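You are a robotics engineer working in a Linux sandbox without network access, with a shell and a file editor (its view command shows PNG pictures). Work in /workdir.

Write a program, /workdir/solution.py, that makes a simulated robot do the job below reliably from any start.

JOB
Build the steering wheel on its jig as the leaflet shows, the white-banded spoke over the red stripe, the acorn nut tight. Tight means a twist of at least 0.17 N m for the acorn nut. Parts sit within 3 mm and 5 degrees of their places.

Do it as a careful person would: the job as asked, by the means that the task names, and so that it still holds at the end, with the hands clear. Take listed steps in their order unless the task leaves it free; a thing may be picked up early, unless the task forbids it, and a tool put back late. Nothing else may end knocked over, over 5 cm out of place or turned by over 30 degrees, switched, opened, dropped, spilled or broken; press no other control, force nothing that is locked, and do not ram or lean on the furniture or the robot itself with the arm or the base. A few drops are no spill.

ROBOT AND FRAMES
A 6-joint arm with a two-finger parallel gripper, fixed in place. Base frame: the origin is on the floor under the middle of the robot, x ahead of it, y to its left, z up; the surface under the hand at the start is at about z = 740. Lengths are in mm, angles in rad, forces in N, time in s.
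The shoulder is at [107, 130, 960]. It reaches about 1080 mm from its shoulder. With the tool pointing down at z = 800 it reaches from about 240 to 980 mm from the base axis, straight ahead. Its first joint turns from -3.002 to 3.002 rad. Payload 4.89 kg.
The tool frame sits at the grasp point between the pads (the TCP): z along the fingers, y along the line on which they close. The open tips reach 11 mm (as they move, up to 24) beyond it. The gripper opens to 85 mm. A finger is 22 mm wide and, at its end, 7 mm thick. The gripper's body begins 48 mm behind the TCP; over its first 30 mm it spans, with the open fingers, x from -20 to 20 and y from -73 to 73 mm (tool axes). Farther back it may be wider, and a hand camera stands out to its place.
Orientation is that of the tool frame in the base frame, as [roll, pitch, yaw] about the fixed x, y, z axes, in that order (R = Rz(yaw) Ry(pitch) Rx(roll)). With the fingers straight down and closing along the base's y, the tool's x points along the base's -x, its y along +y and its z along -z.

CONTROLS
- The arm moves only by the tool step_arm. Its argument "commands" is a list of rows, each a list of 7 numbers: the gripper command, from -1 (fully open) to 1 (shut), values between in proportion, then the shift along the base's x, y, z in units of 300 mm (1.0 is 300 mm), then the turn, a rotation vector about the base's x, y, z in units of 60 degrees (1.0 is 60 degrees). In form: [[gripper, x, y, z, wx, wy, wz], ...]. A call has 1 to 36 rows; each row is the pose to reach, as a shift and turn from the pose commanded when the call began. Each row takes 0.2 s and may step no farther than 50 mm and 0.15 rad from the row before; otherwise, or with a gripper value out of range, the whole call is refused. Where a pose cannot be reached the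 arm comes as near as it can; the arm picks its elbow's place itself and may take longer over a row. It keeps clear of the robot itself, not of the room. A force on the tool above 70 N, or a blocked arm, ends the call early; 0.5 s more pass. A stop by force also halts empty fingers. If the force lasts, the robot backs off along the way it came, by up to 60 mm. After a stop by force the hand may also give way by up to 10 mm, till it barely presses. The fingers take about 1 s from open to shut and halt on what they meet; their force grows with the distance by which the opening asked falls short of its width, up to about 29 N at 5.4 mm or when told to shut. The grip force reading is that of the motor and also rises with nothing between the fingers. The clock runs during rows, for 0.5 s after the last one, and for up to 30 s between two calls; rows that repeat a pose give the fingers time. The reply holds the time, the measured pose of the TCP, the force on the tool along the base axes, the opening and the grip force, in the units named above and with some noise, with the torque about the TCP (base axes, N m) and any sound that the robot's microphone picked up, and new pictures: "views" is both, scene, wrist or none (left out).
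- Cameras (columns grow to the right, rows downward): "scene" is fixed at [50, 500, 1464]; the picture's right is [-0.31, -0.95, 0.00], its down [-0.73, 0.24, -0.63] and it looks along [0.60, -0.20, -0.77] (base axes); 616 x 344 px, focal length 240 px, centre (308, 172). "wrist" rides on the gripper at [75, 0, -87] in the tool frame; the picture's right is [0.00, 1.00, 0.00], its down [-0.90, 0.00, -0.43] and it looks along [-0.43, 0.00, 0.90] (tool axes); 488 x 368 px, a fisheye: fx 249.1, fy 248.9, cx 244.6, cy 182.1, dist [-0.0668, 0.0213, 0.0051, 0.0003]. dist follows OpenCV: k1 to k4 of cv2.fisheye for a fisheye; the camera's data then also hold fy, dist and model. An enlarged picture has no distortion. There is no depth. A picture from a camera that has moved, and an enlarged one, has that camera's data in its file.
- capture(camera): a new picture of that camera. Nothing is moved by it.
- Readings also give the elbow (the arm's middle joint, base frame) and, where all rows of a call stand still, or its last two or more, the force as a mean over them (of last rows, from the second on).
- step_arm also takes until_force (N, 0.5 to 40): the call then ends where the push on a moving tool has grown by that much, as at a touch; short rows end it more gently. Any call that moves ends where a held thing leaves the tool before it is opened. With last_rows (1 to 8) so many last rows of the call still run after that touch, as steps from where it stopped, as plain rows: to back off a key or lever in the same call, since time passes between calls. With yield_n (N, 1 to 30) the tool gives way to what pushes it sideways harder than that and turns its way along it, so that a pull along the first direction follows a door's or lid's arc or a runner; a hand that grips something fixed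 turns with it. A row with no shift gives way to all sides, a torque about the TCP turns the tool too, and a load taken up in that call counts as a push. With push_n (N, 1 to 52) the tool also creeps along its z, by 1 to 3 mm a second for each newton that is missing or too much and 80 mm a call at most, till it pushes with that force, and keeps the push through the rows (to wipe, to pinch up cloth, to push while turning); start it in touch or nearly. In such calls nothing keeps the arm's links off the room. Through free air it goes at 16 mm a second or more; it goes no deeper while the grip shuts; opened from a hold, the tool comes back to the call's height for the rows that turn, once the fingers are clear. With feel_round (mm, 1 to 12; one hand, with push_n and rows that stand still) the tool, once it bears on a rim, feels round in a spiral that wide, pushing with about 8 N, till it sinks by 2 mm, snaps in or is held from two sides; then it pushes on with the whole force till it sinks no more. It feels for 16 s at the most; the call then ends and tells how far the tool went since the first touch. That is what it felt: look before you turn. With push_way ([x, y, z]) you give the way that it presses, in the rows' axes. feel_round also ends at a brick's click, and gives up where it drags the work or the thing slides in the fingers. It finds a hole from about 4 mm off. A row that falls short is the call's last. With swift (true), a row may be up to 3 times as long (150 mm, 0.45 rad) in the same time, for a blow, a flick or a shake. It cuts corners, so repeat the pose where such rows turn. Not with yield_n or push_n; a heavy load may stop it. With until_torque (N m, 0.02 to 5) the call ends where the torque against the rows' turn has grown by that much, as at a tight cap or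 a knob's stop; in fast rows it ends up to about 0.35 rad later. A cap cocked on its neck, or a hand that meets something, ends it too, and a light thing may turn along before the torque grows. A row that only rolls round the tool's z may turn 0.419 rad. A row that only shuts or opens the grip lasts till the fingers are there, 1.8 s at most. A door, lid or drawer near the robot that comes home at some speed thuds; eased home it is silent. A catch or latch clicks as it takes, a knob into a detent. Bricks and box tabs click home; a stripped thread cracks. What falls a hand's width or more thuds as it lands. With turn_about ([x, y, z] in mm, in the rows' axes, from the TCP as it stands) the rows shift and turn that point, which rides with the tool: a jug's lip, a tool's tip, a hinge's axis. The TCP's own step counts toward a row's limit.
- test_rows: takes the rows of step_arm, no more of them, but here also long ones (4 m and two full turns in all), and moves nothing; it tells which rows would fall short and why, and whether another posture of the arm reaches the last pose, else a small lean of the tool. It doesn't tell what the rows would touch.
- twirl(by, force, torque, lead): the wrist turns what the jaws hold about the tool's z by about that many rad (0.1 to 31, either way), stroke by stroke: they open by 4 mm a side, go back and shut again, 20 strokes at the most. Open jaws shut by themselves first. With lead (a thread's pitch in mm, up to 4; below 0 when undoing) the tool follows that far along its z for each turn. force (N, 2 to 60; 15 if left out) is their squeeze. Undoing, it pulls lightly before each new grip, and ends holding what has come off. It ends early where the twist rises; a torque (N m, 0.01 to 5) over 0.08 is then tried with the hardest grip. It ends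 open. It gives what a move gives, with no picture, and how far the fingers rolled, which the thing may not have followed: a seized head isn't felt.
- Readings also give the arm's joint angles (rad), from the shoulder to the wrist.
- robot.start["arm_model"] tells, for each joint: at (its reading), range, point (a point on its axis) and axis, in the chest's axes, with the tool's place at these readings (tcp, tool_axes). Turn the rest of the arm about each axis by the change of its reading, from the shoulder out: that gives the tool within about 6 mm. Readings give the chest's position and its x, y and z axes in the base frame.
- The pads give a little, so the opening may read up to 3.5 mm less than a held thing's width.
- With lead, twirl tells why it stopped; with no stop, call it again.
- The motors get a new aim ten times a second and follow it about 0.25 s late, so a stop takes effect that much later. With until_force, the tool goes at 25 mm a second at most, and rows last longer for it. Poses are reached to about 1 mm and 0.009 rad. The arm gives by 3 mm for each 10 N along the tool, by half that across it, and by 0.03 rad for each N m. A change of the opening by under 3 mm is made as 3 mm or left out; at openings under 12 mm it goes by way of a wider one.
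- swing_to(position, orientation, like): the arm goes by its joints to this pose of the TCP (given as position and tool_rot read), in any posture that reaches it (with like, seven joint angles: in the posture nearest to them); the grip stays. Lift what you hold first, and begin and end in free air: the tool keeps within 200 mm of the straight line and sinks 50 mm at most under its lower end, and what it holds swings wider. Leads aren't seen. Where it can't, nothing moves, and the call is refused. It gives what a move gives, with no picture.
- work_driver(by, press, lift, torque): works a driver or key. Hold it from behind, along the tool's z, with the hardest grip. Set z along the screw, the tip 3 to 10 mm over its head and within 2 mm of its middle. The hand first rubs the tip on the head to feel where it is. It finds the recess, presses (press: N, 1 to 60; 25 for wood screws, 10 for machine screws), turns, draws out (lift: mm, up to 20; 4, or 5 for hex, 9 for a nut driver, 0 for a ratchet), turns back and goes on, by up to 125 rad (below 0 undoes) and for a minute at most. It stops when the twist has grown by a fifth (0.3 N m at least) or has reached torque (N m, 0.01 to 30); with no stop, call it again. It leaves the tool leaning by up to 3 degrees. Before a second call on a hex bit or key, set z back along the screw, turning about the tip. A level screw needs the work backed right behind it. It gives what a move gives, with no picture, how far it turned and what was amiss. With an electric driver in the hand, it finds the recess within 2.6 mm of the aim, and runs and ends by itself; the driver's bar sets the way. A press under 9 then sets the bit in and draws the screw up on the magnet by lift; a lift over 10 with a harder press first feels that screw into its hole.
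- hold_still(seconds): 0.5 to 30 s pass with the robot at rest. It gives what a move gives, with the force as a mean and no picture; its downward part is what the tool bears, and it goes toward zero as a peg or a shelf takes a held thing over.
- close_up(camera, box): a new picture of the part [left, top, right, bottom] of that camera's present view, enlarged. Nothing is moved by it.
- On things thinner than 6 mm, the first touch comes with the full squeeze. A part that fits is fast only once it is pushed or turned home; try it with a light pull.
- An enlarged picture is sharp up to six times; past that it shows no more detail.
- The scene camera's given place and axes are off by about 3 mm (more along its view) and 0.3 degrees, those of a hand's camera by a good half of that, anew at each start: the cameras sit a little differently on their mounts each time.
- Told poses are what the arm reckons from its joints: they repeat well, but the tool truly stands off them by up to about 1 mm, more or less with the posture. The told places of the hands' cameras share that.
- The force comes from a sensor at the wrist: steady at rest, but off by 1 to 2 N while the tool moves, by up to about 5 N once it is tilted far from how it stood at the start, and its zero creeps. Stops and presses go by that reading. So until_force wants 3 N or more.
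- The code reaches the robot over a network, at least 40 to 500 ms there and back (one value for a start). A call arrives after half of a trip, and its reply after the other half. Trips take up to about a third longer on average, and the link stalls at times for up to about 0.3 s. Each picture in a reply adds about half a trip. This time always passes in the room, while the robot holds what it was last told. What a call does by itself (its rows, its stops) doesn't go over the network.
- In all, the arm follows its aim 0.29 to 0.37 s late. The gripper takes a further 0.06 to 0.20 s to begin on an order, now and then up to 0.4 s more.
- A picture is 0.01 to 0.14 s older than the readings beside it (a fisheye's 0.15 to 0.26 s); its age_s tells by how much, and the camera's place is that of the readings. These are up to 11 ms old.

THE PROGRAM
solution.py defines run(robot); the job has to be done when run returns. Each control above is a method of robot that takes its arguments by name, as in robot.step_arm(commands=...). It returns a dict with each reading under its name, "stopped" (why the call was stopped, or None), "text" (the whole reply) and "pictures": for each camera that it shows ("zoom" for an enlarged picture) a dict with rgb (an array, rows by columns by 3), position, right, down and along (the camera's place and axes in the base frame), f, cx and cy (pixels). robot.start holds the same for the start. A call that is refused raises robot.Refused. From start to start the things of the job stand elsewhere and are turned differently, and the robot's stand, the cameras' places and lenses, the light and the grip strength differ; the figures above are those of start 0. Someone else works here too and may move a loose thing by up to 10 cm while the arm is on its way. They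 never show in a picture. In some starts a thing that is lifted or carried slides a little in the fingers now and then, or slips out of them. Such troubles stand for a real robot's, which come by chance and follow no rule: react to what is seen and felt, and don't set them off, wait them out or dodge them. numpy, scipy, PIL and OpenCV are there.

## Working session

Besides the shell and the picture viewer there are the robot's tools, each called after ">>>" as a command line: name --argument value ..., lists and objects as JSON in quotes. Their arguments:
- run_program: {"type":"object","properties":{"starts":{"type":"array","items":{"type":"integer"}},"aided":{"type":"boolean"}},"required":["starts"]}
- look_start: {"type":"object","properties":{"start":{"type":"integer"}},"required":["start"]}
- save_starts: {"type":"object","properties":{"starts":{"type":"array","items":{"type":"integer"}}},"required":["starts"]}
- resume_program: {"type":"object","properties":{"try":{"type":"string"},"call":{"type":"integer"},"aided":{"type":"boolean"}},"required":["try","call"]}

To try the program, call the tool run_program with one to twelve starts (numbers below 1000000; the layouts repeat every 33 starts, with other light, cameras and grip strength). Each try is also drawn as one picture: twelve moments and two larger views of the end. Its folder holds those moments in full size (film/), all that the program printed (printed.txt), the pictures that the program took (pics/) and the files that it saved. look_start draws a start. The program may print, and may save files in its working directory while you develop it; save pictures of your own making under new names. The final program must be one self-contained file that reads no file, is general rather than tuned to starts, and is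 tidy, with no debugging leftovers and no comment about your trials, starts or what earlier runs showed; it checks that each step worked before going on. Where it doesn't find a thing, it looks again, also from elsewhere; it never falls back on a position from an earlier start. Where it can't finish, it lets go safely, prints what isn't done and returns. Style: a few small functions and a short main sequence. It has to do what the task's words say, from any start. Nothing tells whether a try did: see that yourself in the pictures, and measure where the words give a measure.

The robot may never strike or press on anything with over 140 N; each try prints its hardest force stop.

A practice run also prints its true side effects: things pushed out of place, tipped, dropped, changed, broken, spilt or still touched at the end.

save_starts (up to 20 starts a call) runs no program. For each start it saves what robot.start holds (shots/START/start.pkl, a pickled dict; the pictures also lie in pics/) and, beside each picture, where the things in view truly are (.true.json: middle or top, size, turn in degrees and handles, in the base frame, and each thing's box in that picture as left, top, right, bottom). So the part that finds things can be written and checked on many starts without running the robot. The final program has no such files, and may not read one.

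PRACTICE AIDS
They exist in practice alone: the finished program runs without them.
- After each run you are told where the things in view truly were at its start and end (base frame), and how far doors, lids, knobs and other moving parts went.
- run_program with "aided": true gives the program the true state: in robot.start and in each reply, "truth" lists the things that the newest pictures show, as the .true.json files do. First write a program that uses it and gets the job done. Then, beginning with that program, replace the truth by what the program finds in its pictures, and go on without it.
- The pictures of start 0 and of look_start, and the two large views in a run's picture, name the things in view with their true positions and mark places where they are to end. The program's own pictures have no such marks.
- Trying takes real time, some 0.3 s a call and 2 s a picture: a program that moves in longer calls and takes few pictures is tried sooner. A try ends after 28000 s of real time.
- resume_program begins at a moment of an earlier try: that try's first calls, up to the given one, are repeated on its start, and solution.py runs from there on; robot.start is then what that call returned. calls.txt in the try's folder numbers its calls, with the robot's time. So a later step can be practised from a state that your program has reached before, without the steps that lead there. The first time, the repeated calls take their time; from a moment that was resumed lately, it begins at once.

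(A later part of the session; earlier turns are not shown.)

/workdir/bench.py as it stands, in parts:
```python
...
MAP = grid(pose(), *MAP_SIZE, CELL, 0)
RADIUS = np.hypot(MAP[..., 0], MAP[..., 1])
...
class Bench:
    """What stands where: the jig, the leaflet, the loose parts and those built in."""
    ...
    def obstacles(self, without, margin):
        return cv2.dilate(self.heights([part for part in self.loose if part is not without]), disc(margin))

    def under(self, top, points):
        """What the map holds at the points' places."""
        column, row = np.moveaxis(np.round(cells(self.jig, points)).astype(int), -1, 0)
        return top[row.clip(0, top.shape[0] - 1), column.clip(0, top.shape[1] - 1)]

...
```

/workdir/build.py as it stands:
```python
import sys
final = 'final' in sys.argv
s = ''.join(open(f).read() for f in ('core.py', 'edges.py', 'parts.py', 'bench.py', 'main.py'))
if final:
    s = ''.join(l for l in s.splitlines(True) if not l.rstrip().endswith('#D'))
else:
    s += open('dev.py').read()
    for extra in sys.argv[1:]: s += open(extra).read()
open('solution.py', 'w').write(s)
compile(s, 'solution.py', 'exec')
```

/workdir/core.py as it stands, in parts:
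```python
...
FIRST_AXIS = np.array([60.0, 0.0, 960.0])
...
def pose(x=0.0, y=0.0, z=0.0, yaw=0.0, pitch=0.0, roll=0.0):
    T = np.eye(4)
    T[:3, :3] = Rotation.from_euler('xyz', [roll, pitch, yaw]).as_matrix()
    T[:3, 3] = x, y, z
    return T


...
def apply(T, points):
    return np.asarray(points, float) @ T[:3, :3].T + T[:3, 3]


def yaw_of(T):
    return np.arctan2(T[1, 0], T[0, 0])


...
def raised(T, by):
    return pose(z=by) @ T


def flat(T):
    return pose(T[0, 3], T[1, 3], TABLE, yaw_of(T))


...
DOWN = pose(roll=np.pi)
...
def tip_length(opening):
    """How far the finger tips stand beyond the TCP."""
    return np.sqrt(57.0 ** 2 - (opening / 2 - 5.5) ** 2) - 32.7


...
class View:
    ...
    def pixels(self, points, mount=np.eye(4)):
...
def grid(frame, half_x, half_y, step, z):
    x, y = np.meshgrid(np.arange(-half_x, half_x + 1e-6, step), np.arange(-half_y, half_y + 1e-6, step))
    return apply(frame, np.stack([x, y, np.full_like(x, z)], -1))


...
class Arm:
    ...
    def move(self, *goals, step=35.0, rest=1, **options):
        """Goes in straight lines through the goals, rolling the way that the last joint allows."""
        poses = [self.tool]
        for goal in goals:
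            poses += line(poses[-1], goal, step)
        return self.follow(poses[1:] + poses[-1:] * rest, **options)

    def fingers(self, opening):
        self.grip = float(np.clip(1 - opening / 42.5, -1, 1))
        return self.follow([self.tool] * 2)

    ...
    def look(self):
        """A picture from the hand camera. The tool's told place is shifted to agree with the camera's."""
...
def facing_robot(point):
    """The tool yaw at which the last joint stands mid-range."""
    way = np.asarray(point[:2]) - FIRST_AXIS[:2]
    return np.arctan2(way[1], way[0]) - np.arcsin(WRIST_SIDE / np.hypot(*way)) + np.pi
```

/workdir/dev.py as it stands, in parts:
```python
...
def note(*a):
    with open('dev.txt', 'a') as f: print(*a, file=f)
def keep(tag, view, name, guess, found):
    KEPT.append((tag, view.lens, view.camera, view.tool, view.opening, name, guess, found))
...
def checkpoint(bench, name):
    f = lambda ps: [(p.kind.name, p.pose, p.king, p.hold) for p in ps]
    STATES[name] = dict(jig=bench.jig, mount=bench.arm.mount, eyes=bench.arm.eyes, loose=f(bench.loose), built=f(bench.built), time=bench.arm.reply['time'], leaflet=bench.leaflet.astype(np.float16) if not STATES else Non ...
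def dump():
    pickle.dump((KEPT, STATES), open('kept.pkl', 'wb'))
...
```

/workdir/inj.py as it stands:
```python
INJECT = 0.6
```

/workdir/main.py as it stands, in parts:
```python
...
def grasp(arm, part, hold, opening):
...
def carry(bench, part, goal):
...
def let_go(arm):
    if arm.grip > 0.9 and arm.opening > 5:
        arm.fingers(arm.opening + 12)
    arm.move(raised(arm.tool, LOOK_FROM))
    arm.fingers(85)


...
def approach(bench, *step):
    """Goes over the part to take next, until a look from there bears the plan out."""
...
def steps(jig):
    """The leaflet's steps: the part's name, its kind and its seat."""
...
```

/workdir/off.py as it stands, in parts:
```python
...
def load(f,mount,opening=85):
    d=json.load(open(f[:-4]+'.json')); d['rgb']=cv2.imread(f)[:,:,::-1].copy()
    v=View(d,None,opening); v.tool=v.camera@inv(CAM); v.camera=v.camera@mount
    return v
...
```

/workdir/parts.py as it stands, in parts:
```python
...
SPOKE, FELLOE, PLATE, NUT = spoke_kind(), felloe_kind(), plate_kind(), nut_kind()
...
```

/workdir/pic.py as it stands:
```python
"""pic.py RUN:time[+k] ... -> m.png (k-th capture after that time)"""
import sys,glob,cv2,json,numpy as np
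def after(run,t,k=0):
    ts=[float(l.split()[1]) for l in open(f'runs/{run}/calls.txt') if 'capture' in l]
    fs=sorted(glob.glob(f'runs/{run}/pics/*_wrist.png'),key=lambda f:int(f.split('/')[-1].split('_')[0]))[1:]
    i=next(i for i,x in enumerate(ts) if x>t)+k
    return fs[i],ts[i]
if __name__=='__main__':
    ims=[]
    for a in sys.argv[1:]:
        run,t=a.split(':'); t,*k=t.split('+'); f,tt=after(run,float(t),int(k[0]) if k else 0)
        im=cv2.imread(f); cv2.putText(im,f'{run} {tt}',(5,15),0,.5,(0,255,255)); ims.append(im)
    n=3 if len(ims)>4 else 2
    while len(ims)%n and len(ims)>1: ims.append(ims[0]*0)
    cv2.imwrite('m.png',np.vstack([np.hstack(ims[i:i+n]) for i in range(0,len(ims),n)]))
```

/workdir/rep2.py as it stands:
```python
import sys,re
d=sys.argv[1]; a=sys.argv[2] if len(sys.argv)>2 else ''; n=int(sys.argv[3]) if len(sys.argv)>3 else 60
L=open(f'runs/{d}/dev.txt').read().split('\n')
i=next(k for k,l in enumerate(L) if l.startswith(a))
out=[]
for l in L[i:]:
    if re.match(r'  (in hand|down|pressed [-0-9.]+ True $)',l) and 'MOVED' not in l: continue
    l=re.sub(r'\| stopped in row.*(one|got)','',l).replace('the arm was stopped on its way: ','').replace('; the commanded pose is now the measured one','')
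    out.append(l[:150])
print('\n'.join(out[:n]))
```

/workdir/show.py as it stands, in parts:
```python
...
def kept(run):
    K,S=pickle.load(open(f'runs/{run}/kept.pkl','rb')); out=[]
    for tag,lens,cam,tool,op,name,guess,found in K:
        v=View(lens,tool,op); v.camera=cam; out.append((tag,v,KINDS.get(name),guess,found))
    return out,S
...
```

View /workdir/m.png

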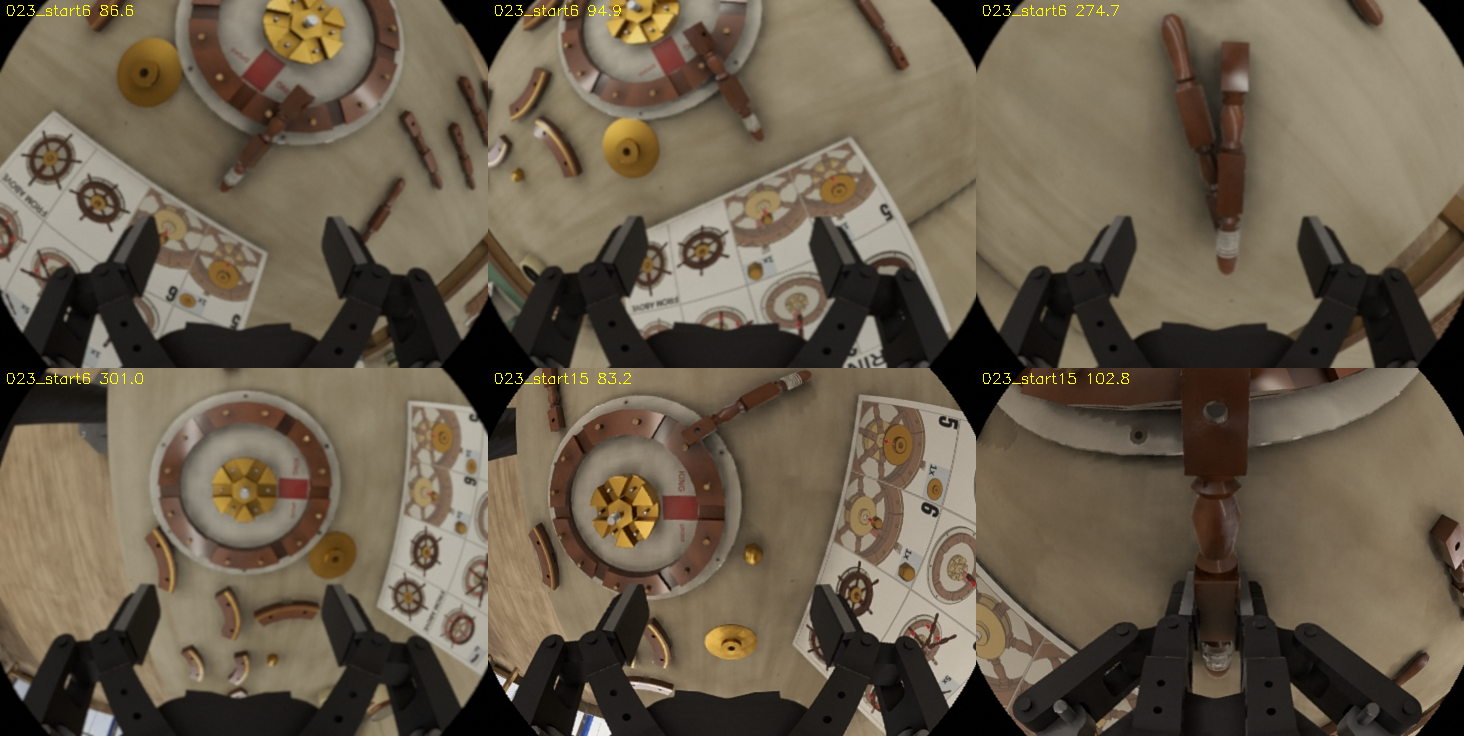

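```bash
cd /workdir && python rep2.py 023_start8 'felloe 1' 400 | grep -v approach | cut -c1-120 | head -90
```

```text
felloe 1 718.2
  gripped 32.3 1.4 [-0.5, -0.3, 0.9] 729.8
  TROUBLE INJECTED drop | None (114 -0 90d) 87 735.0
  COUNT 13 ['felloe', 'felloe']
  STRAY look felloe [(0.43, 86.0, -86.0)] 751.8
  STRAY look felloe [(0.5, 86.0, -82.0)] 755.9
  pressed 35.3 True HIGH
  STRAY felloe (86 -82 12d) 35 [-0.  0. 25.]
  gripped 34.4 1.1 [-1.2, -1.4, 4.7] 777.5
  set down at (0 -260 127d)
  gripped 32.3 1.4 [-1.5, -0.4, 0.9] 801.4
felloe 2 828.0
  gripped 32.3 1.6 [-1.0, -1.0, 1.4] 840.5
  TROUBLE INJECTED drop | None (-39 -73 154d) 107 845.4
  COUNT 13 ['felloe', 'felloe']
  STRAY look felloe [(0.51, -94.0, -154.0)] 864.4
  STRAY look felloe [(0.4, -94.0, -162.0)] 868.9
  pressed 11.8 True HIGH
  STRAY felloe (-94 -162 60d) 12 [ -2. -24.  27.]
  gripped 34.4 5.1 [0.2, -3.2, 3.8] 893.6
  set down at (-100 -220 60d)
  gripped 32.3 2.3 [0.1, -0.6, 1.0] 914.8
  WORKED in [-0.2 -0.6 -8.9] [-1.3, -1.6, 4.7] None
felloe 3 945.6
  gripped 32.3 1.4 [-0.4, -0.6, 0.5] 958.5
felloe 4 984.8
  gripped 32.3 1.8 [-0.5, -0.8, 0.9] 998.4
felloe 5 1026.6
  gripped 32.3 1.7 [-0.4, -0.2, 0.7] 1040.4
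  WORKED in [-0.1  0.3 -3.9] [0.2, -2.2, 1.7] None
felloe 6 1075.7
  gripped 32.3 3.7 [-0.2, -0.3, 1.3] 1088.8
  set down at (100 -360 76d)
  TROUBLE INJECTED drop | None (96 -359 -14d) 57 1092.4
  COUNT 14 []
  gripped 32.3 1.7 [-0.8, -1.4, 1.7] 1119.1
hub plate 1145.3
  gripped 35.9 5.1 [-1.1, 0.0, 2.0] 1156.6
  TROUBLE INJECTED drop | None (53 -90 97d) 93 1161.7
  COUNT 14 []
  STRAY look hub plate [(0.38, 82.0, -144.0), (0.38, 94.0, -166.0)] 1178.8
  STRAY look hub plate [(0.51, 96.0, -162.0)] 1181.7
  pressed 19.8 True HIGH
  STRAY hub plate (96 -162 0d) 20 [-0.  0. 28.]
  gripped 35.9 4.7 [-0.2, -1.0, 0.8] 1202.9
  set down at (120 -240 0d)
  gripped 35.9 5.3 [-1.8, 0.0, 2.3] 1224.0
  WORKED in [-0.1  0.  -0.2] [-0.7, 0.0, 1.5] None
  WORKED in [-0.2 -0.4 -0.3] [0.5, -0.1, 1.8] None
  WORKED in [ 0.1 -0.1 -0.5] [0.6, -0.7, -0.7] None
  WORKED in [ -0.3   0.1 -16.6] [0.0, -0.4, -0.2] None
acorn nut 1290.4
  gripped 23.9 3.9 [0.2, -1.2, 0.3] 1304.2
  set down at (180 -280 -0d)
  gripped 23.9 0.6 [-0.8, -0.5, 0.6] 1326.2
  TROUBLE INJECTED drop | None (47 -74 172d) 96 1332.2
  COUNT 15 []
  gripped 27.3 7.4 [0.1, -0.3, 0.6] 1360.2
  set down at (160 -220 -50d)
  gripped 26.9 1.5 [0.0, 0.1, 0.5] 1383.9
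  in hand [-9.  -0.1 10.3] [ -0. 242.  -1.] 0.38 0.48 MOVED
  in hand [-4.   0.6  6. ] [ -0. 231.  -1.] 0.37 0.52 MOVED
  felt [  1.3  -5.2 -10. ] None
  twirl [ 1.7 -9.6 -5.7] the grip shut on nothing 8.8
  twirl [ 1.7 -9.6 -5.7] the grip shut on nothing 8.8
  twirl [ 1.7 -9.6 -5.7] the grip shut on nothing 8.8
  TROUBLE the acorn nut did not come tight on the plate | the jaws are shut, and hold nothing (-13 9 171d) 86 1450.0
  COUNT 14 ['felloe']
  STRAY look acorn nut [(0.64, -58.0, 56.0)] 1469.6
  STRAY look acorn nut [(0.64, -56.0, 58.0)] 1471.8
  pressed 10.5 True HIGH
  STRAY acorn nut (-56 58 0d) 11 None
  TROUBLE a acorn nut lies where it cannot be gripped | None (-55 58 138d) 80 1486.1
  COUNT 14 ['felloe']
  STRAY look acorn nut [(0.64, -58.0, 58.0)] 1504.8
  STRAY look acorn nut [(0.63, -56.0, 58.0)] 1507.2
  pressed 9.8 True HIGH
  STRAY acorn nut (-56 58 0d) 10 None
  TROUBLE a acorn nut lies where it cannot be gripped | None (-56 58 138d) 80 1521.5
  COUNT 14 ['felloe']
  STRAY look acorn nut [(0.65, -58.0, 58.0)] 1540.3
  STRAY look acorn nut [(0.64, -56.0, 58.0)] 1542.8
  pressed 9.8 True HIGH
  STRAY acorn nut (-56 58 0d) 10 None
  TROUBLE a acorn nut lies where it cannot be gripped | None (-56 58 138d) 80 1557.0
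  COUNT 14 ['felloe']
  STRAY look acorn nut [(0.64, -60.0, 58.0)] 1575.8
  STRAY look acorn nut [(0.65, -56.0, 58.0)] 1578.2
  pressed 10.1 True HIGH
  STRAY acorn nut (-56 58 0d) 10 None
```

```bash
cd /workdir && python rep2.py 023_start9 'felloe 5' 400 | uniq | cut -c1-120 | head -32; echo;  python rep2.py 023_start11 'felloe 5' 400 | uniq| cut -c1-120 | head -24; echo;  python rep2.py 023_start16 'spoke 6' 400 | uniq| cut -c1-120 | head -24; grep -n -B8 -A3 "70" runs/023_start10/dev.txt | grep -B8 -A3 "TROUBLE.*70 N" | cut -c1-200; grep -n "stop" runs/023_start10/calls.txt | grep -v "as much as" | head
```

```text
felloe 5 867.4
 approach felloe (180 -95 164d) set_down [ 0.  4. 26.] 50 contrast 0.05
 approach felloe (180 -97 164d) set_down [ 0.  4. 26.] 50 contrast 0.05
  gripped 32.4 3.1 [0.4, -0.2, 0.5] 881.9
  set down at (40 -380 106d)
  TROUBLE INJECTED drop | None (37 -381 16d) 56 901.5
  COUNT 13 ['felloe']
  STRAY look felloe [] 917.9
  STRAY look felloe [] 923.8
 approach felloe (66 -325 106d) set_down [-0.  0. 25.] 50 contrast 0.05
 approach felloe (67 -324 106d) set_down [-0.  0. 25.] 50 contrast 0.05
  gripped 32.4 1.6 [0.6, -0.3, 0.4] 938.0
  set down at (40 -380 106d)
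 approach felloe (40 -380 106d) turn_over [-13.  55.  25.] 48 contrast 0.05
 approach felloe (39 -380 107d) turn_over [-13.  55.  25.] 48 contrast 0.05
  gripped 32.8 10.0 [-0.1, -1.7, 2.3] 970.4
  TURN over felloe (39 -380 107d)
 approach felloe (55 -372 151d) insert [-0.  0. 25.] 50 contrast 0.31
 approach felloe (55 -370 151d) insert [-0.  0. 25.] 50 contrast 0.30
  gripped 32.4 2.0 [0.8, -0.6, 0.0] 1011.8
  WORKED in [-0.3  0.2 -0.5] [-1.1, -1.9, 3.1] None
  in hand [-0.1  0.1 -1.9] [  0. 106.   5.] 0.37 0.42 0.68 MOVED
  WORKED in [ 0.2 -0.1 -0.3] [-0.8, -1.4, 3.4] None
  in hand [ 0.1  0.1 -0.8] [  0. 114.  -2.] 0.37 0.69 MOVED
  WORKED in [-0.3  0.1 -0.5] [-0.2, -0.7, 2.2] None
  in hand [ 0.3  0.1 -1.1] [ 0. 99. -1.] 0.28 0.41 0.70 MOVED
  WORKED in [-1.5 -0.7 -2.3] [-0.1, -0.6, 2.2] None
  TROUBLE the felloe does not go into its place | None (-55 -98 -30d) 73 1070.1
  TROUBLE there is no free place on the bench | None (-55 -98 -30d) 73 1070.1


felloe 5 1255.3
 approach felloe (-164 -470 16d) insert [ 0.  0. 25.] 50 contrast 0.38
 approach felloe (-163 -471 15d) insert [ 0.  0. 25.] 50 contrast 0.53
  gripped 32.3 1.5 [-0.2, 0.0, -0.8] 1268.4
  TROUBLE INJECTED drop | None (-56 -98 150d) 87 1276.0
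  COUNT 13 []
  STRAY look felloe [(0.47, -76.0, -140.0)] 1294.6
  STRAY look felloe [(0.58, -78.0, -138.0)] 1298.4
  pressed 28.6 True HIGH
  STRAY felloe (-78 -138 -128d) 29 [-2. 24. 27.]
  gripped 32.7 5.2 [-1.3, -0.6, -0.1] 1321.5
  set down at (-120 -220 60d)
 approach felloe (-147 -128 97d) insert [ 0.  0. 25.] 50 contrast 0.35
  LOST from sight 4 3
 approach felloe (-146 -128 98d) insert [-0.  0. 25.] 50 contrast 0.39
  LOST from sight 4 3
 approach felloe (-145 -127 98d) insert [-0.  0. 25.] 50 contrast 0.44
 approach felloe (-147 -127 101d) insert [-0.  0. 25.] 50 contrast 0.35
  gripped 32.3 2.1 [-0.3, 0.1, -0.6] 1379.9
  in hand [-0.2  0.5 -3.1] [0. 0. 1.] 0.36 0.47 0.47 MOVED
  in hand [-1.   0.1 -3.1] [   0. -101.   -8.] 0.47 0.77 MOVED
  WORKED in [-0.1  0.  -0.1] [-0.4, 0.5, 3.4] None
  WORKED in [ 0.1  0.6 -0.2] [0.6, 0.6, 1.8] None
  WORKED in [-0.1  0.5  0. ] [0.1, 0.3, 3.7] None

spoke 6 406.7
  SURVEY
 approach spoke (-53 704 -180d) set_down [ 9. -0. 26.] 36 contrast 0.05
  LOST from sight 9 8
 approach spoke (39 708 -180d) turn_over [ 9. -0. 35.] 34 contrast 0.05
 approach spoke (36 709 -179d) turn_over [ 9. -0. 35.] 34 contrast 0.04
  gripped 0.0 10.6 [-0.9, 0.8, -0.1] 486.3
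  TROUBLE the spoke is not in the fingers | None (27 709 1d) 35 486.3
  COUNT 13 ['spoke']
  STRAY look felloe [] 508.2
  STRAY look felloe [] 515.9
 approach spoke (97 707 -0d) turn_over [ 9. -0. 35.] 34 contrast 0.03
 approach spoke (162 709 0d) set_down [ 9. -0. 26.] 36 contrast 0.06
  LOST from sight 8 7
 approach spoke (110 710 -1d) turn_over [ 9. -0. 35.] 34 contrast 0.11
  LOST from sight 8 7
 approach spoke (141 707 -0d) set_down [ 9. -0. 26.] 36 contrast 0.03
 approach spoke (117 709 180d) turn_over [ 9.  0. 35.] 34 contrast 0.08
  LOST from sight 8 7
 approach spoke (73 710 -180d) turn_over [ 9. -0. 35.] 34 contrast 0.08
  LOST from sight 8 7
 approach spoke (130 707 0d) turn_over [ 9. -0. 35.] 34 contrast 0.05
  TROUBLE the part to take next could not be made out | None (139 708 -180d) 95 614.8
  COUNT 13 ['spoke']
```

```bash
cd /workdir && python pic.py 023_start8:1140 023_start8:1168 023_start8:1180 023_start8:1340 023_start8:1378 023_start8:1470
```

```text
(no output)
```

View /workdir/m.png

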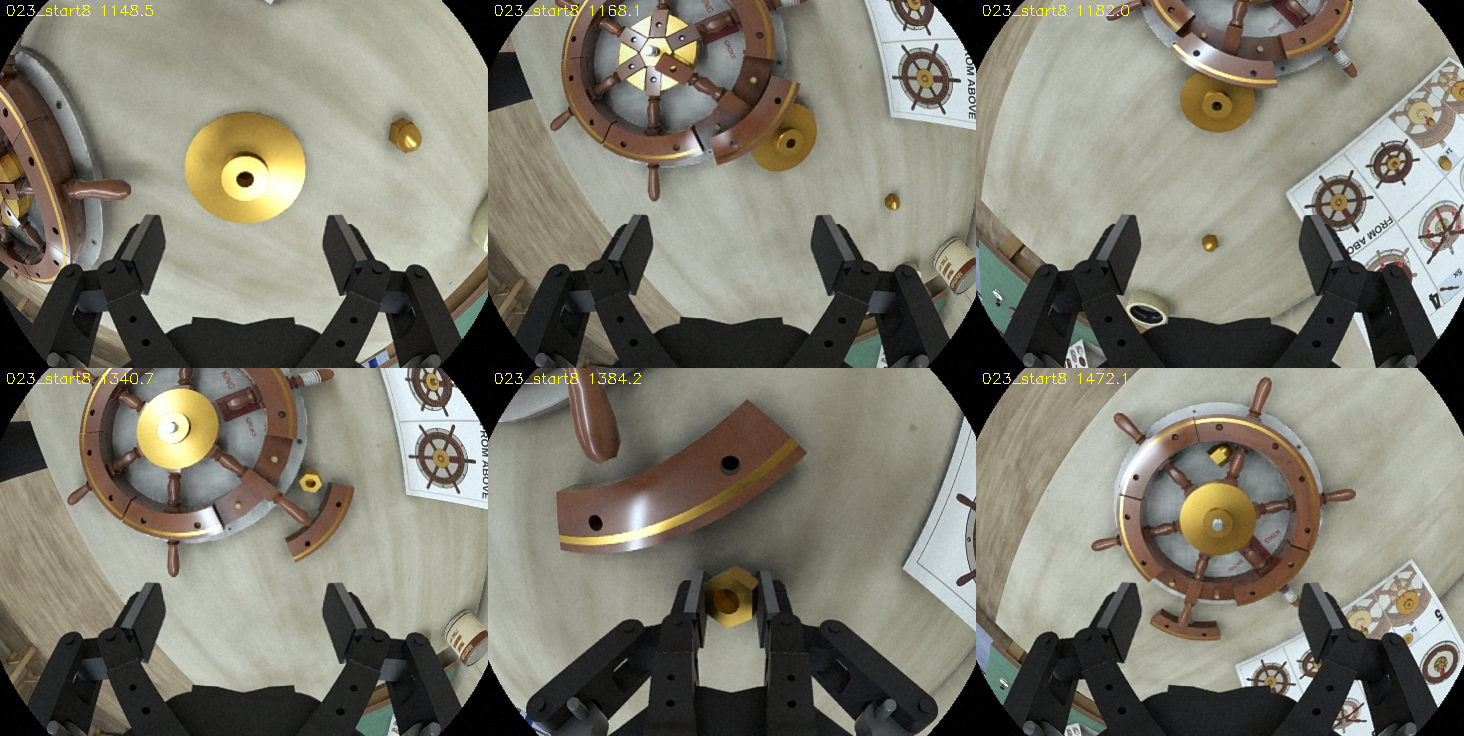

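```bash
cd /workdir && for r in 017 018 022 023; do for d in runs/${r}_*; do echo -n "$(grep -c 'held thing left' $d/calls.txt 2>/dev/null)/$(grep -c 'TROUBLE.*held thing left' $d/dev.txt) "; done; echo; done; grep -c INJECTED runs/023_*/dev.txt | tr '\n' ' '; echo; grep -h -A2 'TURN' runs/023_*/dev.txt | cut -c1-110 | head -40; cat off.py; python - <<'E'
import json,glob,numpy as np
print(glob.glob('/workdir/shots/0/*'),glob.glob('/workdir/shots/0/pics/*'))
E
```

```text
0/0 0/2 0/0 0/2 
0/3 0/3 0/1 0/0 0/0 0/0 0/2 0/0 0/2 0/0 0/0 0/0 
0/1 0/0 0/1 0/1 0/0 0/1 
0/3 0/1 0/0 0/0 0/0 0/3 0/0 0/0 
runs/023_start10/dev.txt:10 runs/023_start11/dev.txt:11 runs/023_start15/dev.txt:1 runs/023_start16/dev.txt:3 runs/023_start6/dev.txt:1 runs/023_start7/dev.txt:10 runs/023_start8/dev.txt:9 runs/023_start9/dev.txt:8 
  TURN over spoke (80 220 -17d)
 approach spoke (81 226 -18d) insert [ 9. -0. 26.] 36 contrast 2.01
 approach spoke (80 226 -18d) insert [ 9. -0. 26.] 36 contrast 2.75
--
  TURN over felloe (-81 -302 143d)
 approach felloe (-73 -283 -174d) insert [-0.  0. 25.] 50 contrast 0.66
 approach felloe (-73 -283 -174d) insert [-0.  0. 25.] 50 contrast 0.83
--
  TURN over spoke (-39 480 86d)
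 approach spoke (-32 480 86d) insert [ 9. -0. 26.] 36 contrast 0.83
 approach spoke (-32 480 86d) insert [ 9. -0. 26.] 36 contrast 1.74
--
  TURN over spoke (61 240 -174d)
 approach spoke (59 247 -174d) insert [ 9. -0. 26.] 36 contrast 0.83
 approach spoke (59 248 -174d) insert [ 9. -0. 26.] 36 contrast 2.23
--
  TURN over felloe (-140 -241 49d)
 approach felloe (-125 -252 93d) insert [-0.  0. 25.] 50 contrast 0.23
 approach felloe (-123 -251 92d) insert [-0.  0. 25.] 50 contrast 0.29
--
  TURN over spoke (39 402 138d)
 approach spoke (45 408 138d) insert [ 9. -0. 26.] 36 contrast 1.04
 approach spoke (44 407 138d) insert [ 9. -0. 26.] 36 contrast 2.66
--
  TURN over spoke (100 221 -8d)
 approach spoke (100 227 -8d) insert [ 9. -0. 26.] 36 contrast 1.32
 approach spoke (101 228 -8d) insert [ 9. -0. 26.] 36 contrast 2.10
--
  TURN over spoke (1 300 4d)
 approach spoke (3 293 4d) insert [ 9. -0. 26.] 36 contrast 1.49
 approach spoke (2 293 4d) insert [ 9. -0. 26.] 36 contrast 1.96
--
  TURN over felloe (39 -380 107d)
 approach felloe (55 -372 151d) insert [-0.  0. 25.] 50 contrast 0.31
 approach felloe (55 -370 151d) insert [-0.  0. 25.] 50 contrast 0.30
"""offline helpers: views from a run's pictures"""
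import json,glob
from show import *
from pic import after
CAM=np.eye(4); CAM[:3]=np.column_stack([[0,1,0],[-0.9026,0,-0.4305],[-0.4305,0,0.9026],[75,0,-87]])
def load(f,mount,opening=85):
    d=json.load(open(f[:-4]+'.json')); d['rgb']=cv2.imread(f)[:,:,::-1].copy()
    v=View(d,None,opening); v.tool=v.camera@inv(CAM); v.camera=v.camera@mount
    return v
def bench_at(run,t):
    K,S=kept(run); s0=list(S.values())[0]; s=[s for s in S.values() if s['time']<=t+0.1][-1]
    b=Bench.__new__(Bench); b.jig=s['jig']; b.leaflet=s0['leaflet'].astype(np.float32)
    def mk(l):
        out=[]
        for e in l:
            p=Part(KINDS[e[0]],e[1]); p.king=e[2]; out.append(p)
        return out
    b.loose,b.built=mk(s['loose']),mk(s['built'])
    return b,s['mount']
['/workdir/shots/0/start.pkl', '/workdir/shots/0/pics'] ['/workdir/shots/0/pics/000_wrist.true.json', '/workdir/shots/0/pics/000_scene.png', '/workdir/shots/0/pics/000_wrist.json', '/workdir/shots/0/pics/000_scene.json', '/workdir/shots/0/pics/000_scene.true.json', '/workdir/shots/0/pics/000_wrist.png']
```

```bash
cd /workdir && python - <<'E'
import pickle,glob,numpy as np
inv=np.linalg.inv
P=[]
for f in glob.glob('runs/0[12][2378]_*/kept.pkl'):
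    try: K,S=pickle.load(open(f,'rb'))
    except Exception as e: continue
    if 'king spoke' not in S: continue
    s=S['king spoke']
    for n,T,k,h in s['loose']:
        P.append((*(inv(s['jig'])@T)[:2,3],n,f[5:16]))
P.sort(key=lambda p:p[0]); print([(round(p[0]),round(p[1]),p[2]) for p in P[:4]+P[-6:]])
P.sort(key=lambda p:p[1]); print([(round(p[0]),round(p[1]),p[2]) for p in P[:4]+P[-8:]])
E
grep -n -i "70\b" runs/023_start10/printed.txt | head -3; grep -n "TROUBLE" runs/023_start10/dev.txt | cut -c1-220; head -3 runs/023_start10/calls.txt
```

```text
[(-213, 245, 'spoke'), (-213, 245, 'spoke'), (-211, 372, 'spoke'), (-211, -435, 'acorn nut'), (233, 343, 'spoke'), (240, -336, 'acorn nut'), (241, -335, 'acorn nut'), (268, -272, 'acorn nut'), (271, -337, 'hub plate'), (273, -337, 'hub plate')]
[(-36, -572, 'felloe'), (-37, -571, 'felloe'), (102, -553, 'felloe'), (-173, -522, 'felloe'), (145, 425, 'spoke'), (145, 425, 'spoke'), (164, 432, 'spoke'), (165, 432, 'spoke'), (-182, 449, 'spoke'), (-181, 449, 'spoke'), (-93, 451, 'spoke'), (-95, 452, 'spoke')]
8:  TROUBLE INJECTED drop | stopped in row 11: the held thing left the tool; the commanded pose is now the measured one (52 103 -154d) 83 67.0
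31:  TROUBLE INJECTED drop | None (67 151 -107d) 108 198.4
57:  TROUBLE INJECTED drop | None (-11 46 20d) 83 306.1
88:  TROUBLE INJECTED drop | None (0 -421 60d) 58 448.1
113:  TROUBLE INJECTED drop | None (5 -66 88d) 106 572.1
132:  TROUBLE INJECTED drop | None (146 -192 103d) 58 646.9
154:  TROUBLE INJECTED drop | None (-132 -246 -176d) 70 751.5
160:  TROUBLE the fingers met something on their way to the felloe | stopped in row 6: the force on the tool changed by as much as was asked; the commanded pose now lies on the row's line, as far along as the tool got (6
166:  TROUBLE the fingers met something on their way to the felloe | stopped in row 6: the force on the tool changed by as much as was asked; the commanded pose now lies on the row's line, as far along as the tool got (8
173:  TROUBLE the felloe is not in the fingers | stopped in row 1: the held thing left the tool; the commanded pose is now the measured one (8 -314 -150d) 45 886.1
198:  TROUBLE the felloe does not go into its place | None (-16 112 8d) 75 981.7
217:  TROUBLE INJECTED drop | None (-137 -253 68d) 57 1074.8
252:  TROUBLE the felloe does not go into its place | None (-56 -96 151d) 77 1203.8
274:  TROUBLE INJECTED drop | None (17 -130 58d) 91 1320.5
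297:  TROUBLE INJECTED drop | None (26 -262 64d) 60 1452.8
303:  TROUBLE the hub plate is not in the fingers | stopped in row 2: the held thing left the tool; the commanded pose is now the measured one (34 -342 -150d) 59 1476.6
1 2.6 s step_arm
2 2.6 s capture
3 3.9 s step_arm
```

```bash
cd /workdir && sed -n 154,199p runs/023_start10/dev.txt | cut -c1-130 | grep -v "in hand.*[0-9] $"; sed -n 236,253p runs/023_start10/dev.txt | cut -c1-130; python pic.py 023_start10:765 023_start10:775 023_start10:870 023_start10:960 023_start10:1180 023_start11:1355
```

```text
  TROUBLE INJECTED drop | None (-132 -246 -176d) 70 751.5
  COUNT 11 []
  STRAY look felloe [(0.74, -8.0, -308.0)] 769.7
  STRAY look felloe [(0.68, 6.0, -314.0)] 774.1
  pressed 5.3 True HIGH
  STRAY felloe (6 -314 -60d) 5 [ 0. -0. 25.]
  TROUBLE the fingers met something on their way to the felloe | stopped in row 6: the force on the tool changed by as much as was
  COUNT 11 []
  STRAY look felloe [(0.69, 6.0, -312.0), (0.53, 46.0, -330.0), (0.36, 40.0, -360.0)] 814.8
  STRAY look felloe [(0.67, 8.0, -314.0)] 818.3
  pressed 5.2 True HIGH
  STRAY felloe (8 -314 -60d) 5 [ 0. -0. 25.]
  TROUBLE the fingers met something on their way to the felloe | stopped in row 6: the force on the tool changed by as much as was
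  COUNT 11 []
  STRAY look felloe [(0.68, 6.0, -312.0), (0.52, 46.0, -332.0)] 859.1
  STRAY look felloe [(0.68, 8.0, -314.0)] 862.5
  pressed 4.6 True HIGH
  STRAY felloe (8 -314 -60d) 5 [ 0. -0. 25.]
  gripped 0.0 12.7 [-0.9, -0.1, 1.2] 886.1
  TROUBLE the felloe is not in the fingers | stopped in row 1: the held thing left the tool; the commanded pose is now the measure
  COUNT 13 []
  STRAY look felloe [] 905.9
  STRAY look felloe [(0.36, -76.0, -84.0)] 911.0
  STRAY look felloe [] 915.1
 approach felloe (1 -304 -61d) insert [ -9. -45.  25.] 50 contrast 0.26
 approach felloe (4 -304 -60d) insert [ -9. -45.  25.] 50 contrast 0.35
  gripped 32.9 1.8 [-1.9, 0.7, 0.4] 928.1
  down [-1.1 -0.1 13.3] True
  WORKED in [-0.4  0.3 -0.1] [-1.5, 0.0, 3.3] None
  in hand [ 2.6  0.4 -3.2] [0. 0. 2.] 0.63 0.75 MOVED
  down [-0.  -0.  16.6] True
  WORKED in [-0.2  0.   0. ] [-0.8, 0.9, 3.0] None
  down [-0.2 -0.4 16.5] True
  WORKED in [-0.5 -0.1 -0.2] [-2.7, 0.4, 4.9] None
  down [-0.1  0.5 16.7] True
  WORKED in [ 0.   0.1 -0.1] [-1.0, 0.2, 3.1] None
  TROUBLE the felloe does not go into its place | None (-16 112 8d) 75 981.7
  set down at (-100 220 -52d)
  in hand [ 0.   0.1 -0. ] [-0. -0. -0.] 0.89 
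  down [-0.1  0.2 26.4] True
  WORKED in [ 0.2 -0.8 -6.8] [0.7, -0.3, 3.2] None
  in hand [-0.3 -0.1  0. ] [-0.  1.  0.] 0.83 
  in hand [0.1 0.1 0. ] [-0.  1.  0.] 0.82 
  down [-0.   0.7 19.8] True
  WORKED in [-0.4  0.1 -0.2] [-0.6, 0.8, 3.6] None
  in hand [-0.2  0.1  0. ] [-0.  1. -1.] 0.76 
  in hand [-0.2 -0.1  0. ] [-0.  1.  1.] 0.84 
  down [ 0.1 -0.2 19.5] True
  WORKED in [-0.7  0.  -0.4] [-1.7, 1.0, 3.5] None
  in hand [0.1 0.  0. ] [-0.  1.  0.] 0.79 
  in hand [-0.1  0.1  0. ] [-0.  1.  0.] 0.80 
  down [-0.8 -0.3 19.8] True
  WORKED in [-0.5 -0.3 -0.5] [-1.7, 1.3, 3.3] None
  in hand [0.1 0.1 0. ] [-0.  1. -1.] 0.79 
  TROUBLE the felloe does not go into its place | None (-56 -96 151d) 77 1203.8
  set down at (-100 -220 52d)
```

View /workdir/m.png

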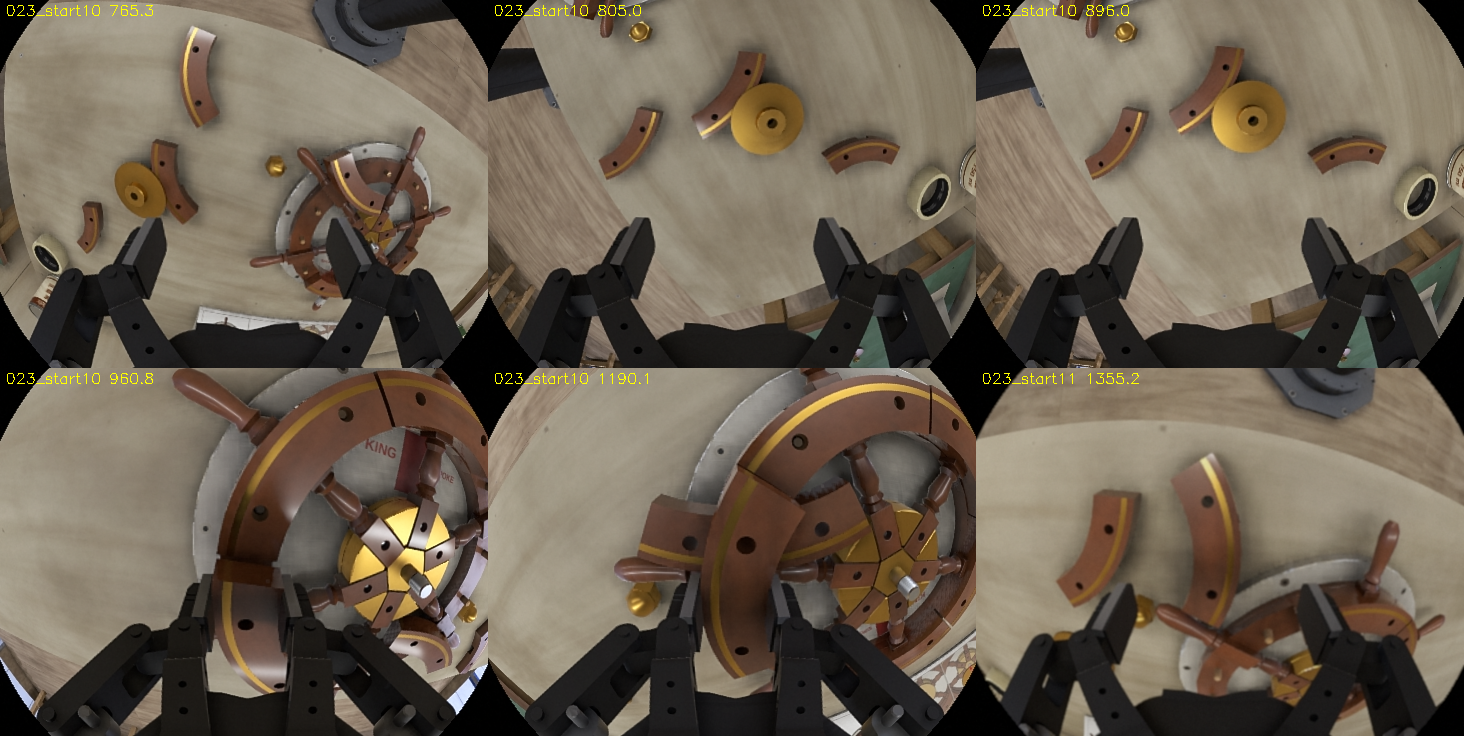

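```bash
cd /workdir
cat > exp_nut.py <<'E'

def run(robot):
    arm = Arm(robot)
    try:
        bench = Bench(arm); checkpoint(bench, 'king spoke')
        part = [p for p in bench.loose if p.kind is NUT][0]
        seat = steps(bench.jig)[-1][2]
        part, grip, action = approach(bench, NUT, seat, False)
        grasp(arm, part, *grip)
        top = bench.obstacles(part, 70); top[(RADIUS < 230) | (MAP[..., 0] < -150) | (MAP[..., 0] > 170)] = 99
        places = [p for p in grid(bench.jig, 200, 560, 20, 0).reshape(-1, 3) if bench.under(top, p) == 0]
        place = min(places, key=lambda p: abs(np.linalg.norm(p[:2] - FIRST_AXIS[:2]) - 600))
        T = pose(*place, facing_robot(place) + np.pi / 2)
        part.pose = part.pose @ pose(yaw=yaw_of(part.hold)); part.hold = inv(part.pose) @ arm.tool
        T0 = T @ pose(yaw=np.pi / 6)
        carry(bench, part, raised(T0 @ part.hold, 30)); arm.move(raised(T0 @ part.hold, -12), step=4, until_force=4); let_go(arm)
        def looks(label, T):
            for yaw, h, pitch in ((0, 88, 0), (-1.0, 88, 0), (-2.1, 88, 0), (0, 88, 0.6), (0, 88, -0.6), (-1, 220, 0)):
                arm.move(T @ pose(0, 0, h - 60, yaw, pitch) @ DOWN if False else raised(T @ pose(0, 0, 4, yaw, pitch) @ DOWN @ pose(z=-24), h - 28))
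                keep('nut', arm.look(), label, T, T)
        looks('up', T)
        for label, c, c2, p, dx in (('side-', 8, 12, 0.62, 0), ('down', 12, 19, 0.785, 0), ('side+', 19, 12, 0.62, 0), ('up', 12, 8, 0.6, 0)):
            hold = lambda z, p: T @ pose(0, 0, z, pitch=p) @ DOWN @ pose(z=(1 if c == 8 else 4) - tip_length(28))
            arm.move(raised(hold(c, p), 50)); arm.fingers(42)
            arm.move(raised(hold(c, p), 20)); arm.move(hold(c, p), step=4, until_force=6); arm.fingers(0)
            note(label, 'gripped', arm.opening)
            arm.move(hold(c + 25, p), hold(c + 25, -p)); arm.move(hold(c2 - 4, -p), step=4, until_force=4)
            note('  down', (inv(hold(c2, -p)) @ arm.tool)[:3, 3].round(1), arm.opening, arm.reply['stopped'])
            arm.fingers(arm.opening + 8); arm.move(raised(arm.tool, 50)); arm.fingers(85)
            looks(label, T)
    except Trouble as t:
        print(t)
    finally:
        dump()
E
python build.py exp_nut.py; cat show.py
```

```text
import sys
exec(open('solution.py').read())
KINDS={k.name:k for k in (SPOKE,FELLOE,PLATE,NUT)}
def kept(run):
    K,S=pickle.load(open(f'runs/{run}/kept.pkl','rb')); out=[]
    for tag,lens,cam,tool,op,name,guess,found in K:
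        v=View(lens,tool,op); v.camera=cam; out.append((tag,v,KINDS.get(name),guess,found))
    return out,S
def draw(view,edges,T,k=2,im=None,col=(0,255,0)):
    if im is None: im=cv2.resize(view.rgb[:,:,::-1],None,fx=k,fy=k,interpolation=cv2.INTER_CUBIC)
    P=apply(T,edges[:,:3]); s=view.camera[:3,3]-P
    seen=view.shows(P)&((edges[:,6:]@T[:3,:3].T*s).sum(1)>0.1*np.linalg.norm(s,axis=1))
    for u in (view.pixels(P[seen])+0.5)*k-0.5: cv2.circle(im,(int(u[0]*16),int(u[1]*16)),10,col,-1,cv2.LINE_AA,4)
    return im
if __name__=='__main__':
    K,S=kept(sys.argv[1]); ims=[]
    if len(sys.argv)==2: print([(i,k[0],k[2].name[:2]) for i,k in enumerate(K)]); sys.exit()
    jig=list(S.values())[0]['jig']; k=1.5 if len(sys.argv)<=6 else 1
    for i in map(int,sys.argv[2:]):
        tag,v,kind,g,f=K[i]; im=draw(v,kind.edges,f,k); draw(v,JIG_EDGES,jig,k,im,(255,128,0)); cv2.putText(im,f'{i} {tag}',(5,15),0,.5,(0,255,255)); ims.append(im)
    n=2 if k>1 else 3
    while len(ims)%n and len(ims)>1: ims.append(ims[0]*0)
    cv2.imwrite('m.png',np.vstack([np.hstack(ims[i:i+n]) for i in range(0,len(ims),n)]))
```

>>> run_program --starts '[0,8,11]'

```text
start 0: the program ran to its end; ended at 252 s after 135 calls; force stops 0; side effects: none; picture: runs/024_start0/film.png
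truly, at the start (base frame, mm): king spoke middle [297.0, 492.0, 749.0], turned 135.0 degrees; wheel spoke middle [348.0, 511.0, 749.0], turned 133.0 degrees; wheel spoke middle [411.0, 340.0, 749.0], turned -111.0 degrees; wheel spoke middle [381.0, 699.0, 749.0], turned 43.0 degrees; wheel spoke middle [533.0, 563.0, 749.0], turned 140.0 degrees; wheel spoke middle [231.0, 427.0, 749.0], turned 155.0 degrees; rim felloe middle [601.0, 76.0, 749.0], turned 13.0 degrees; rim felloe middle [822.0, -156.0, 749.0], turned 44.0 degrees; rim felloe middle [717.0, -36.0, 749.0], turned -14.0 degrees; rim felloe middle [942.0, 142.0, 749.0], turned 159.0 degrees; rim felloe middle [745.0, 122.0, 749.0], turned 32.0 degrees; rim felloe middle [882.0, 1.0, 749.0], turned -123.0 degrees; hub plate middle [787.0, 292.0, 748.0], turned 15.0 degrees; acorn nut middle [1038.0, 86.0, 753.0], turned -149.0 degrees
truly, at the end (base frame, mm): king spoke middle [297.0, 492.0, 749.0], turned 135.0 degrees; wheel spoke middle [348.0, 511.0, 749.0], turned 133.0 degrees; wheel spoke middle [411.0, 340.0, 749.0], turned -111.0 degrees; wheel spoke middle [381.0, 699.0, 749.0], turned 43.0 degrees; wheel spoke middle [533.0, 563.0, 749.0], turned 140.0 degrees; wheel spoke middle [231.0, 427.0, 749.0], turned 155.0 degrees; rim felloe middle [822.0, -156.0, 749.0], turned 44.0 degrees; rim felloe middle [717.0, -36.0, 749.0], turned -14.0 degrees; rim felloe middle [942.0, 142.0, 749.0], turned 159.0 degrees; rim felloe middle [745.0, 122.0, 749.0], turned 32.0 degrees; rim felloe middle [882.0, 1.0, 749.0], turned -123.0 degrees; hub plate middle [787.0, 292.0, 748.0], turned 15.0 degrees; acorn nut middle [115.0, 603.0, 752.0], turned -107.0 degrees

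start 8: the program ran to its end; ended at 292 s after 135 calls; force stops 0; side effects: none; picture: runs/024_start8/film.png
truly, at the start (base frame, mm): king spoke middle [309.0, 343.0, 749.0], turned 135.0 degrees; wheel spoke middle [511.0, 487.0, 749.0], turned -25.0 degrees; wheel spoke middle [467.0, 283.0, 749.0], turned -144.0 degrees; wheel spoke middle [386.0, 414.0, 749.0], turned 4.0 degrees; wheel spoke middle [336.0, 144.0, 749.0], turned 132.0 degrees; wheel spoke middle [285.0, 279.0, 749.0], turned 146.0 degrees; rim felloe middle [618.0, -45.0, 749.0], turned 154.0 degrees; rim felloe middle [939.0, -192.0, 749.0], turned -134.0 degrees; rim felloe middle [684.0, -184.0, 749.0], turned 7.0 degrees; rim felloe middle [826.0, -192.0, 749.0], turned 45.0 degrees; rim felloe middle [761.0, 6.0, 749.0], turned 25.0 degrees; rim felloe middle [1016.0, -27.0, 749.0], turned 121.0 degrees; hub plate middle [822.0, 122.0, 748.0], turned -161.0 degrees; acorn nut middle [989.0, 90.0, 753.0], turned 104.0 degrees
truly, at the end (base frame, mm): king spoke middle [309.0, 343.0, 749.0], turned 135.0 degrees; wheel spoke middle [511.0, 487.0, 749.0], turned -25.0 degrees; wheel spoke middle [467.0, 283.0, 749.0], turned -144.0 degrees; wheel spoke middle [386.0, 414.0, 749.0], turned 4.0 degrees; wheel spoke middle [336.0, 144.0, 749.0], turned 132.0 degrees; wheel spoke middle [285.0, 279.0, 749.0], turned 146.0 degrees; rim felloe middle [618.0, -45.0, 749.0], turned 154.0 degrees; rim felloe middle [939.0, -192.0, 749.0], turned -134.0 degrees; rim felloe middle [684.0, -184.0, 749.0], turned 7.0 degrees; rim felloe middle [826.0, -192.0, 749.0], turned 45.0 degrees; rim felloe middle [761.0, 6.0, 749.0], turned 25.0 degrees; rim felloe middle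 [1016.0, -27.0, 749.0], turned 121.0 degrees; hub plate middle [822.0, 122.0, 748.0], turned -161.0 degrees; acorn nut middle [184.0, 645.0, 753.0], turned -41.0 degrees; pu glue bottle middle [447.0, 885.0, 820.0], turned -48.0 degrees

start 11: the program ran to its end; ended at 295 s after 137 calls; force stops 0; side effects: none; picture: runs/024_start11/film.png
truly, at the start (base frame, mm): king spoke middle [288.0, 507.0, 749.0], turned 135.0 degrees; wheel spoke middle [330.0, 571.0, 749.0], turned 116.0 degrees; wheel spoke middle [457.0, 432.0, 749.0], turned -119.0 degrees; wheel spoke middle [535.0, 565.0, 749.0], turned -39.0 degrees; wheel spoke middle [268.0, 458.0, 749.0], turned 132.0 degrees; wheel spoke middle [241.0, 394.0, 749.0], turned 123.0 degrees; rim felloe middle [852.0, 239.0, 749.0], turned -132.0 degrees; rim felloe middle [795.0, -156.0, 749.0], turned 60.0 degrees; rim felloe middle [668.0, 32.0, 749.0], turned 134.0 degrees; rim felloe middle [847.0, -53.0, 749.0], turned 57.0 degrees; rim felloe middle [419.0, 223.0, 749.0], turned -141.0 degrees; rim felloe middle [923.0, 37.0, 749.0], turned 42.0 degrees; hub plate middle [746.0, 189.0, 748.0], turned -163.0 degrees; acorn nut middle [664.0, 116.0, 753.0], turned 145.0 degrees
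truly, at the end (base frame, mm): king spoke middle [288.0, 507.0, 749.0], turned 135.0 degrees; wheel spoke middle [330.0, 571.0, 749.0], turned 116.0 degrees; wheel spoke middle [457.0, 432.0, 749.0], turned -119.0 degrees; wheel spoke middle [535.0, 565.0, 749.0], turned -39.0 degrees; wheel spoke middle [268.0, 458.0, 749.0], turned 132.0 degrees; wheel spoke middle [241.0, 394.0, 749.0], turned 123.0 degrees; rim felloe middle [852.0, 239.0, 749.0], turned -132.0 degrees; rim felloe middle [795.0, -156.0, 749.0], turned 60.0 degrees; rim felloe middle [668.0, 32.0, 749.0], turned 134.0 degrees; rim felloe middle [847.0, -53.0, 749.0], turned 57.0 degrees; rim felloe middle [419.0, 223.0, 749.0], turned -141.0 degrees; rim felloe middle [923.0, 37.0, 749.0], turned 42.0 degrees; hub plate middle [746.0, 189.0, 748.0], turned -163.0 degrees; acorn nut middle [142.0, 595.0, 753.0], turned 39.0 degrees
```

```bash
cd /workdir && tail -qn8 runs/024_*/dev.txt | cut -c1-90; cat > t_nut.py <<'E'
from show import *
rows=[]
for s in (0,8,11):
    K,S=kept(f'024_start{s}')
    K=[k for k in K if k[0]=='nut']
    for j in (0,2,5):
        row=[]
        for i in range(5):
            tag,v,_,T,_=K[6*i+j]
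            u=v.pixels(apply(T,[0,0,12])); h=44 if j<5 else 22
            row.append(cv2.resize(cv2.getRectSubPix(v.rgb[:,:,::-1].copy(),(2*h,2*h),tuple(map(float,u))),(150,150),interpolation=cv2.INTER_CUBIC))
        rows.append(np.hstack(row))
cv2.imwrite('m.png',np.hstack([np.vstack(rows[:5]),np.vstack(rows[5:]+[rows[0]*0])]))
E
python t_nut.py
```

```text
side- gripped 27.5
  down [ 0.9 -0.2 -1.5] 27.5 stopped in row 7: the force on the tool changed by as much as
down gripped 27.5
  down [ 2.8  0.1 -3.1] 27.5 stopped in row 6: the force on the tool changed by as much as
side+ gripped 0.0
  down [ 7.5  0.1 -9.7] 0.0 stopped in row 7: the force on the tool changed by as much as 
up gripped 0.0
  down [ 4.4  0.7 -6. ] 0.0 stopped in row 8: the force on the tool changed by as much as 
side- gripped 27.7
  down [ 1.1  0.  -1.4] 27.7 stopped in row 8: the force on the tool changed by as much as
down gripped 27.7
  down [ 3.   0.1 -2.4] 27.7 stopped in row 6: the force on the tool changed by as much as
side+ gripped 27.7
  down [ 2.6 -0.4 -3.3] 27.7 stopped in row 10: the force on the tool changed by as much a
up gripped 27.7
  down [ 0.9 -0.2 -1.1] 27.7 stopped in row 10: the force on the tool changed by as much a
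side- gripped 27.5
  down [ 1.9 -0.1 -1.9] 27.5 stopped in row 7: the force on the tool changed by as much as
down gripped 27.5
  down [ 0.7 -0.4  0.5] 27.5 stopped in row 7: the force on the tool changed by as much as
side+ gripped 0.0
  down [-1.  -0.1  1.4] 0.0 stopped in row 11: the force on the tool changed by as much as
up gripped 0.0
  down [ 1.2  0.3 -1.9] 0.0 stopped in row 10: the force on the tool changed by as much as
```

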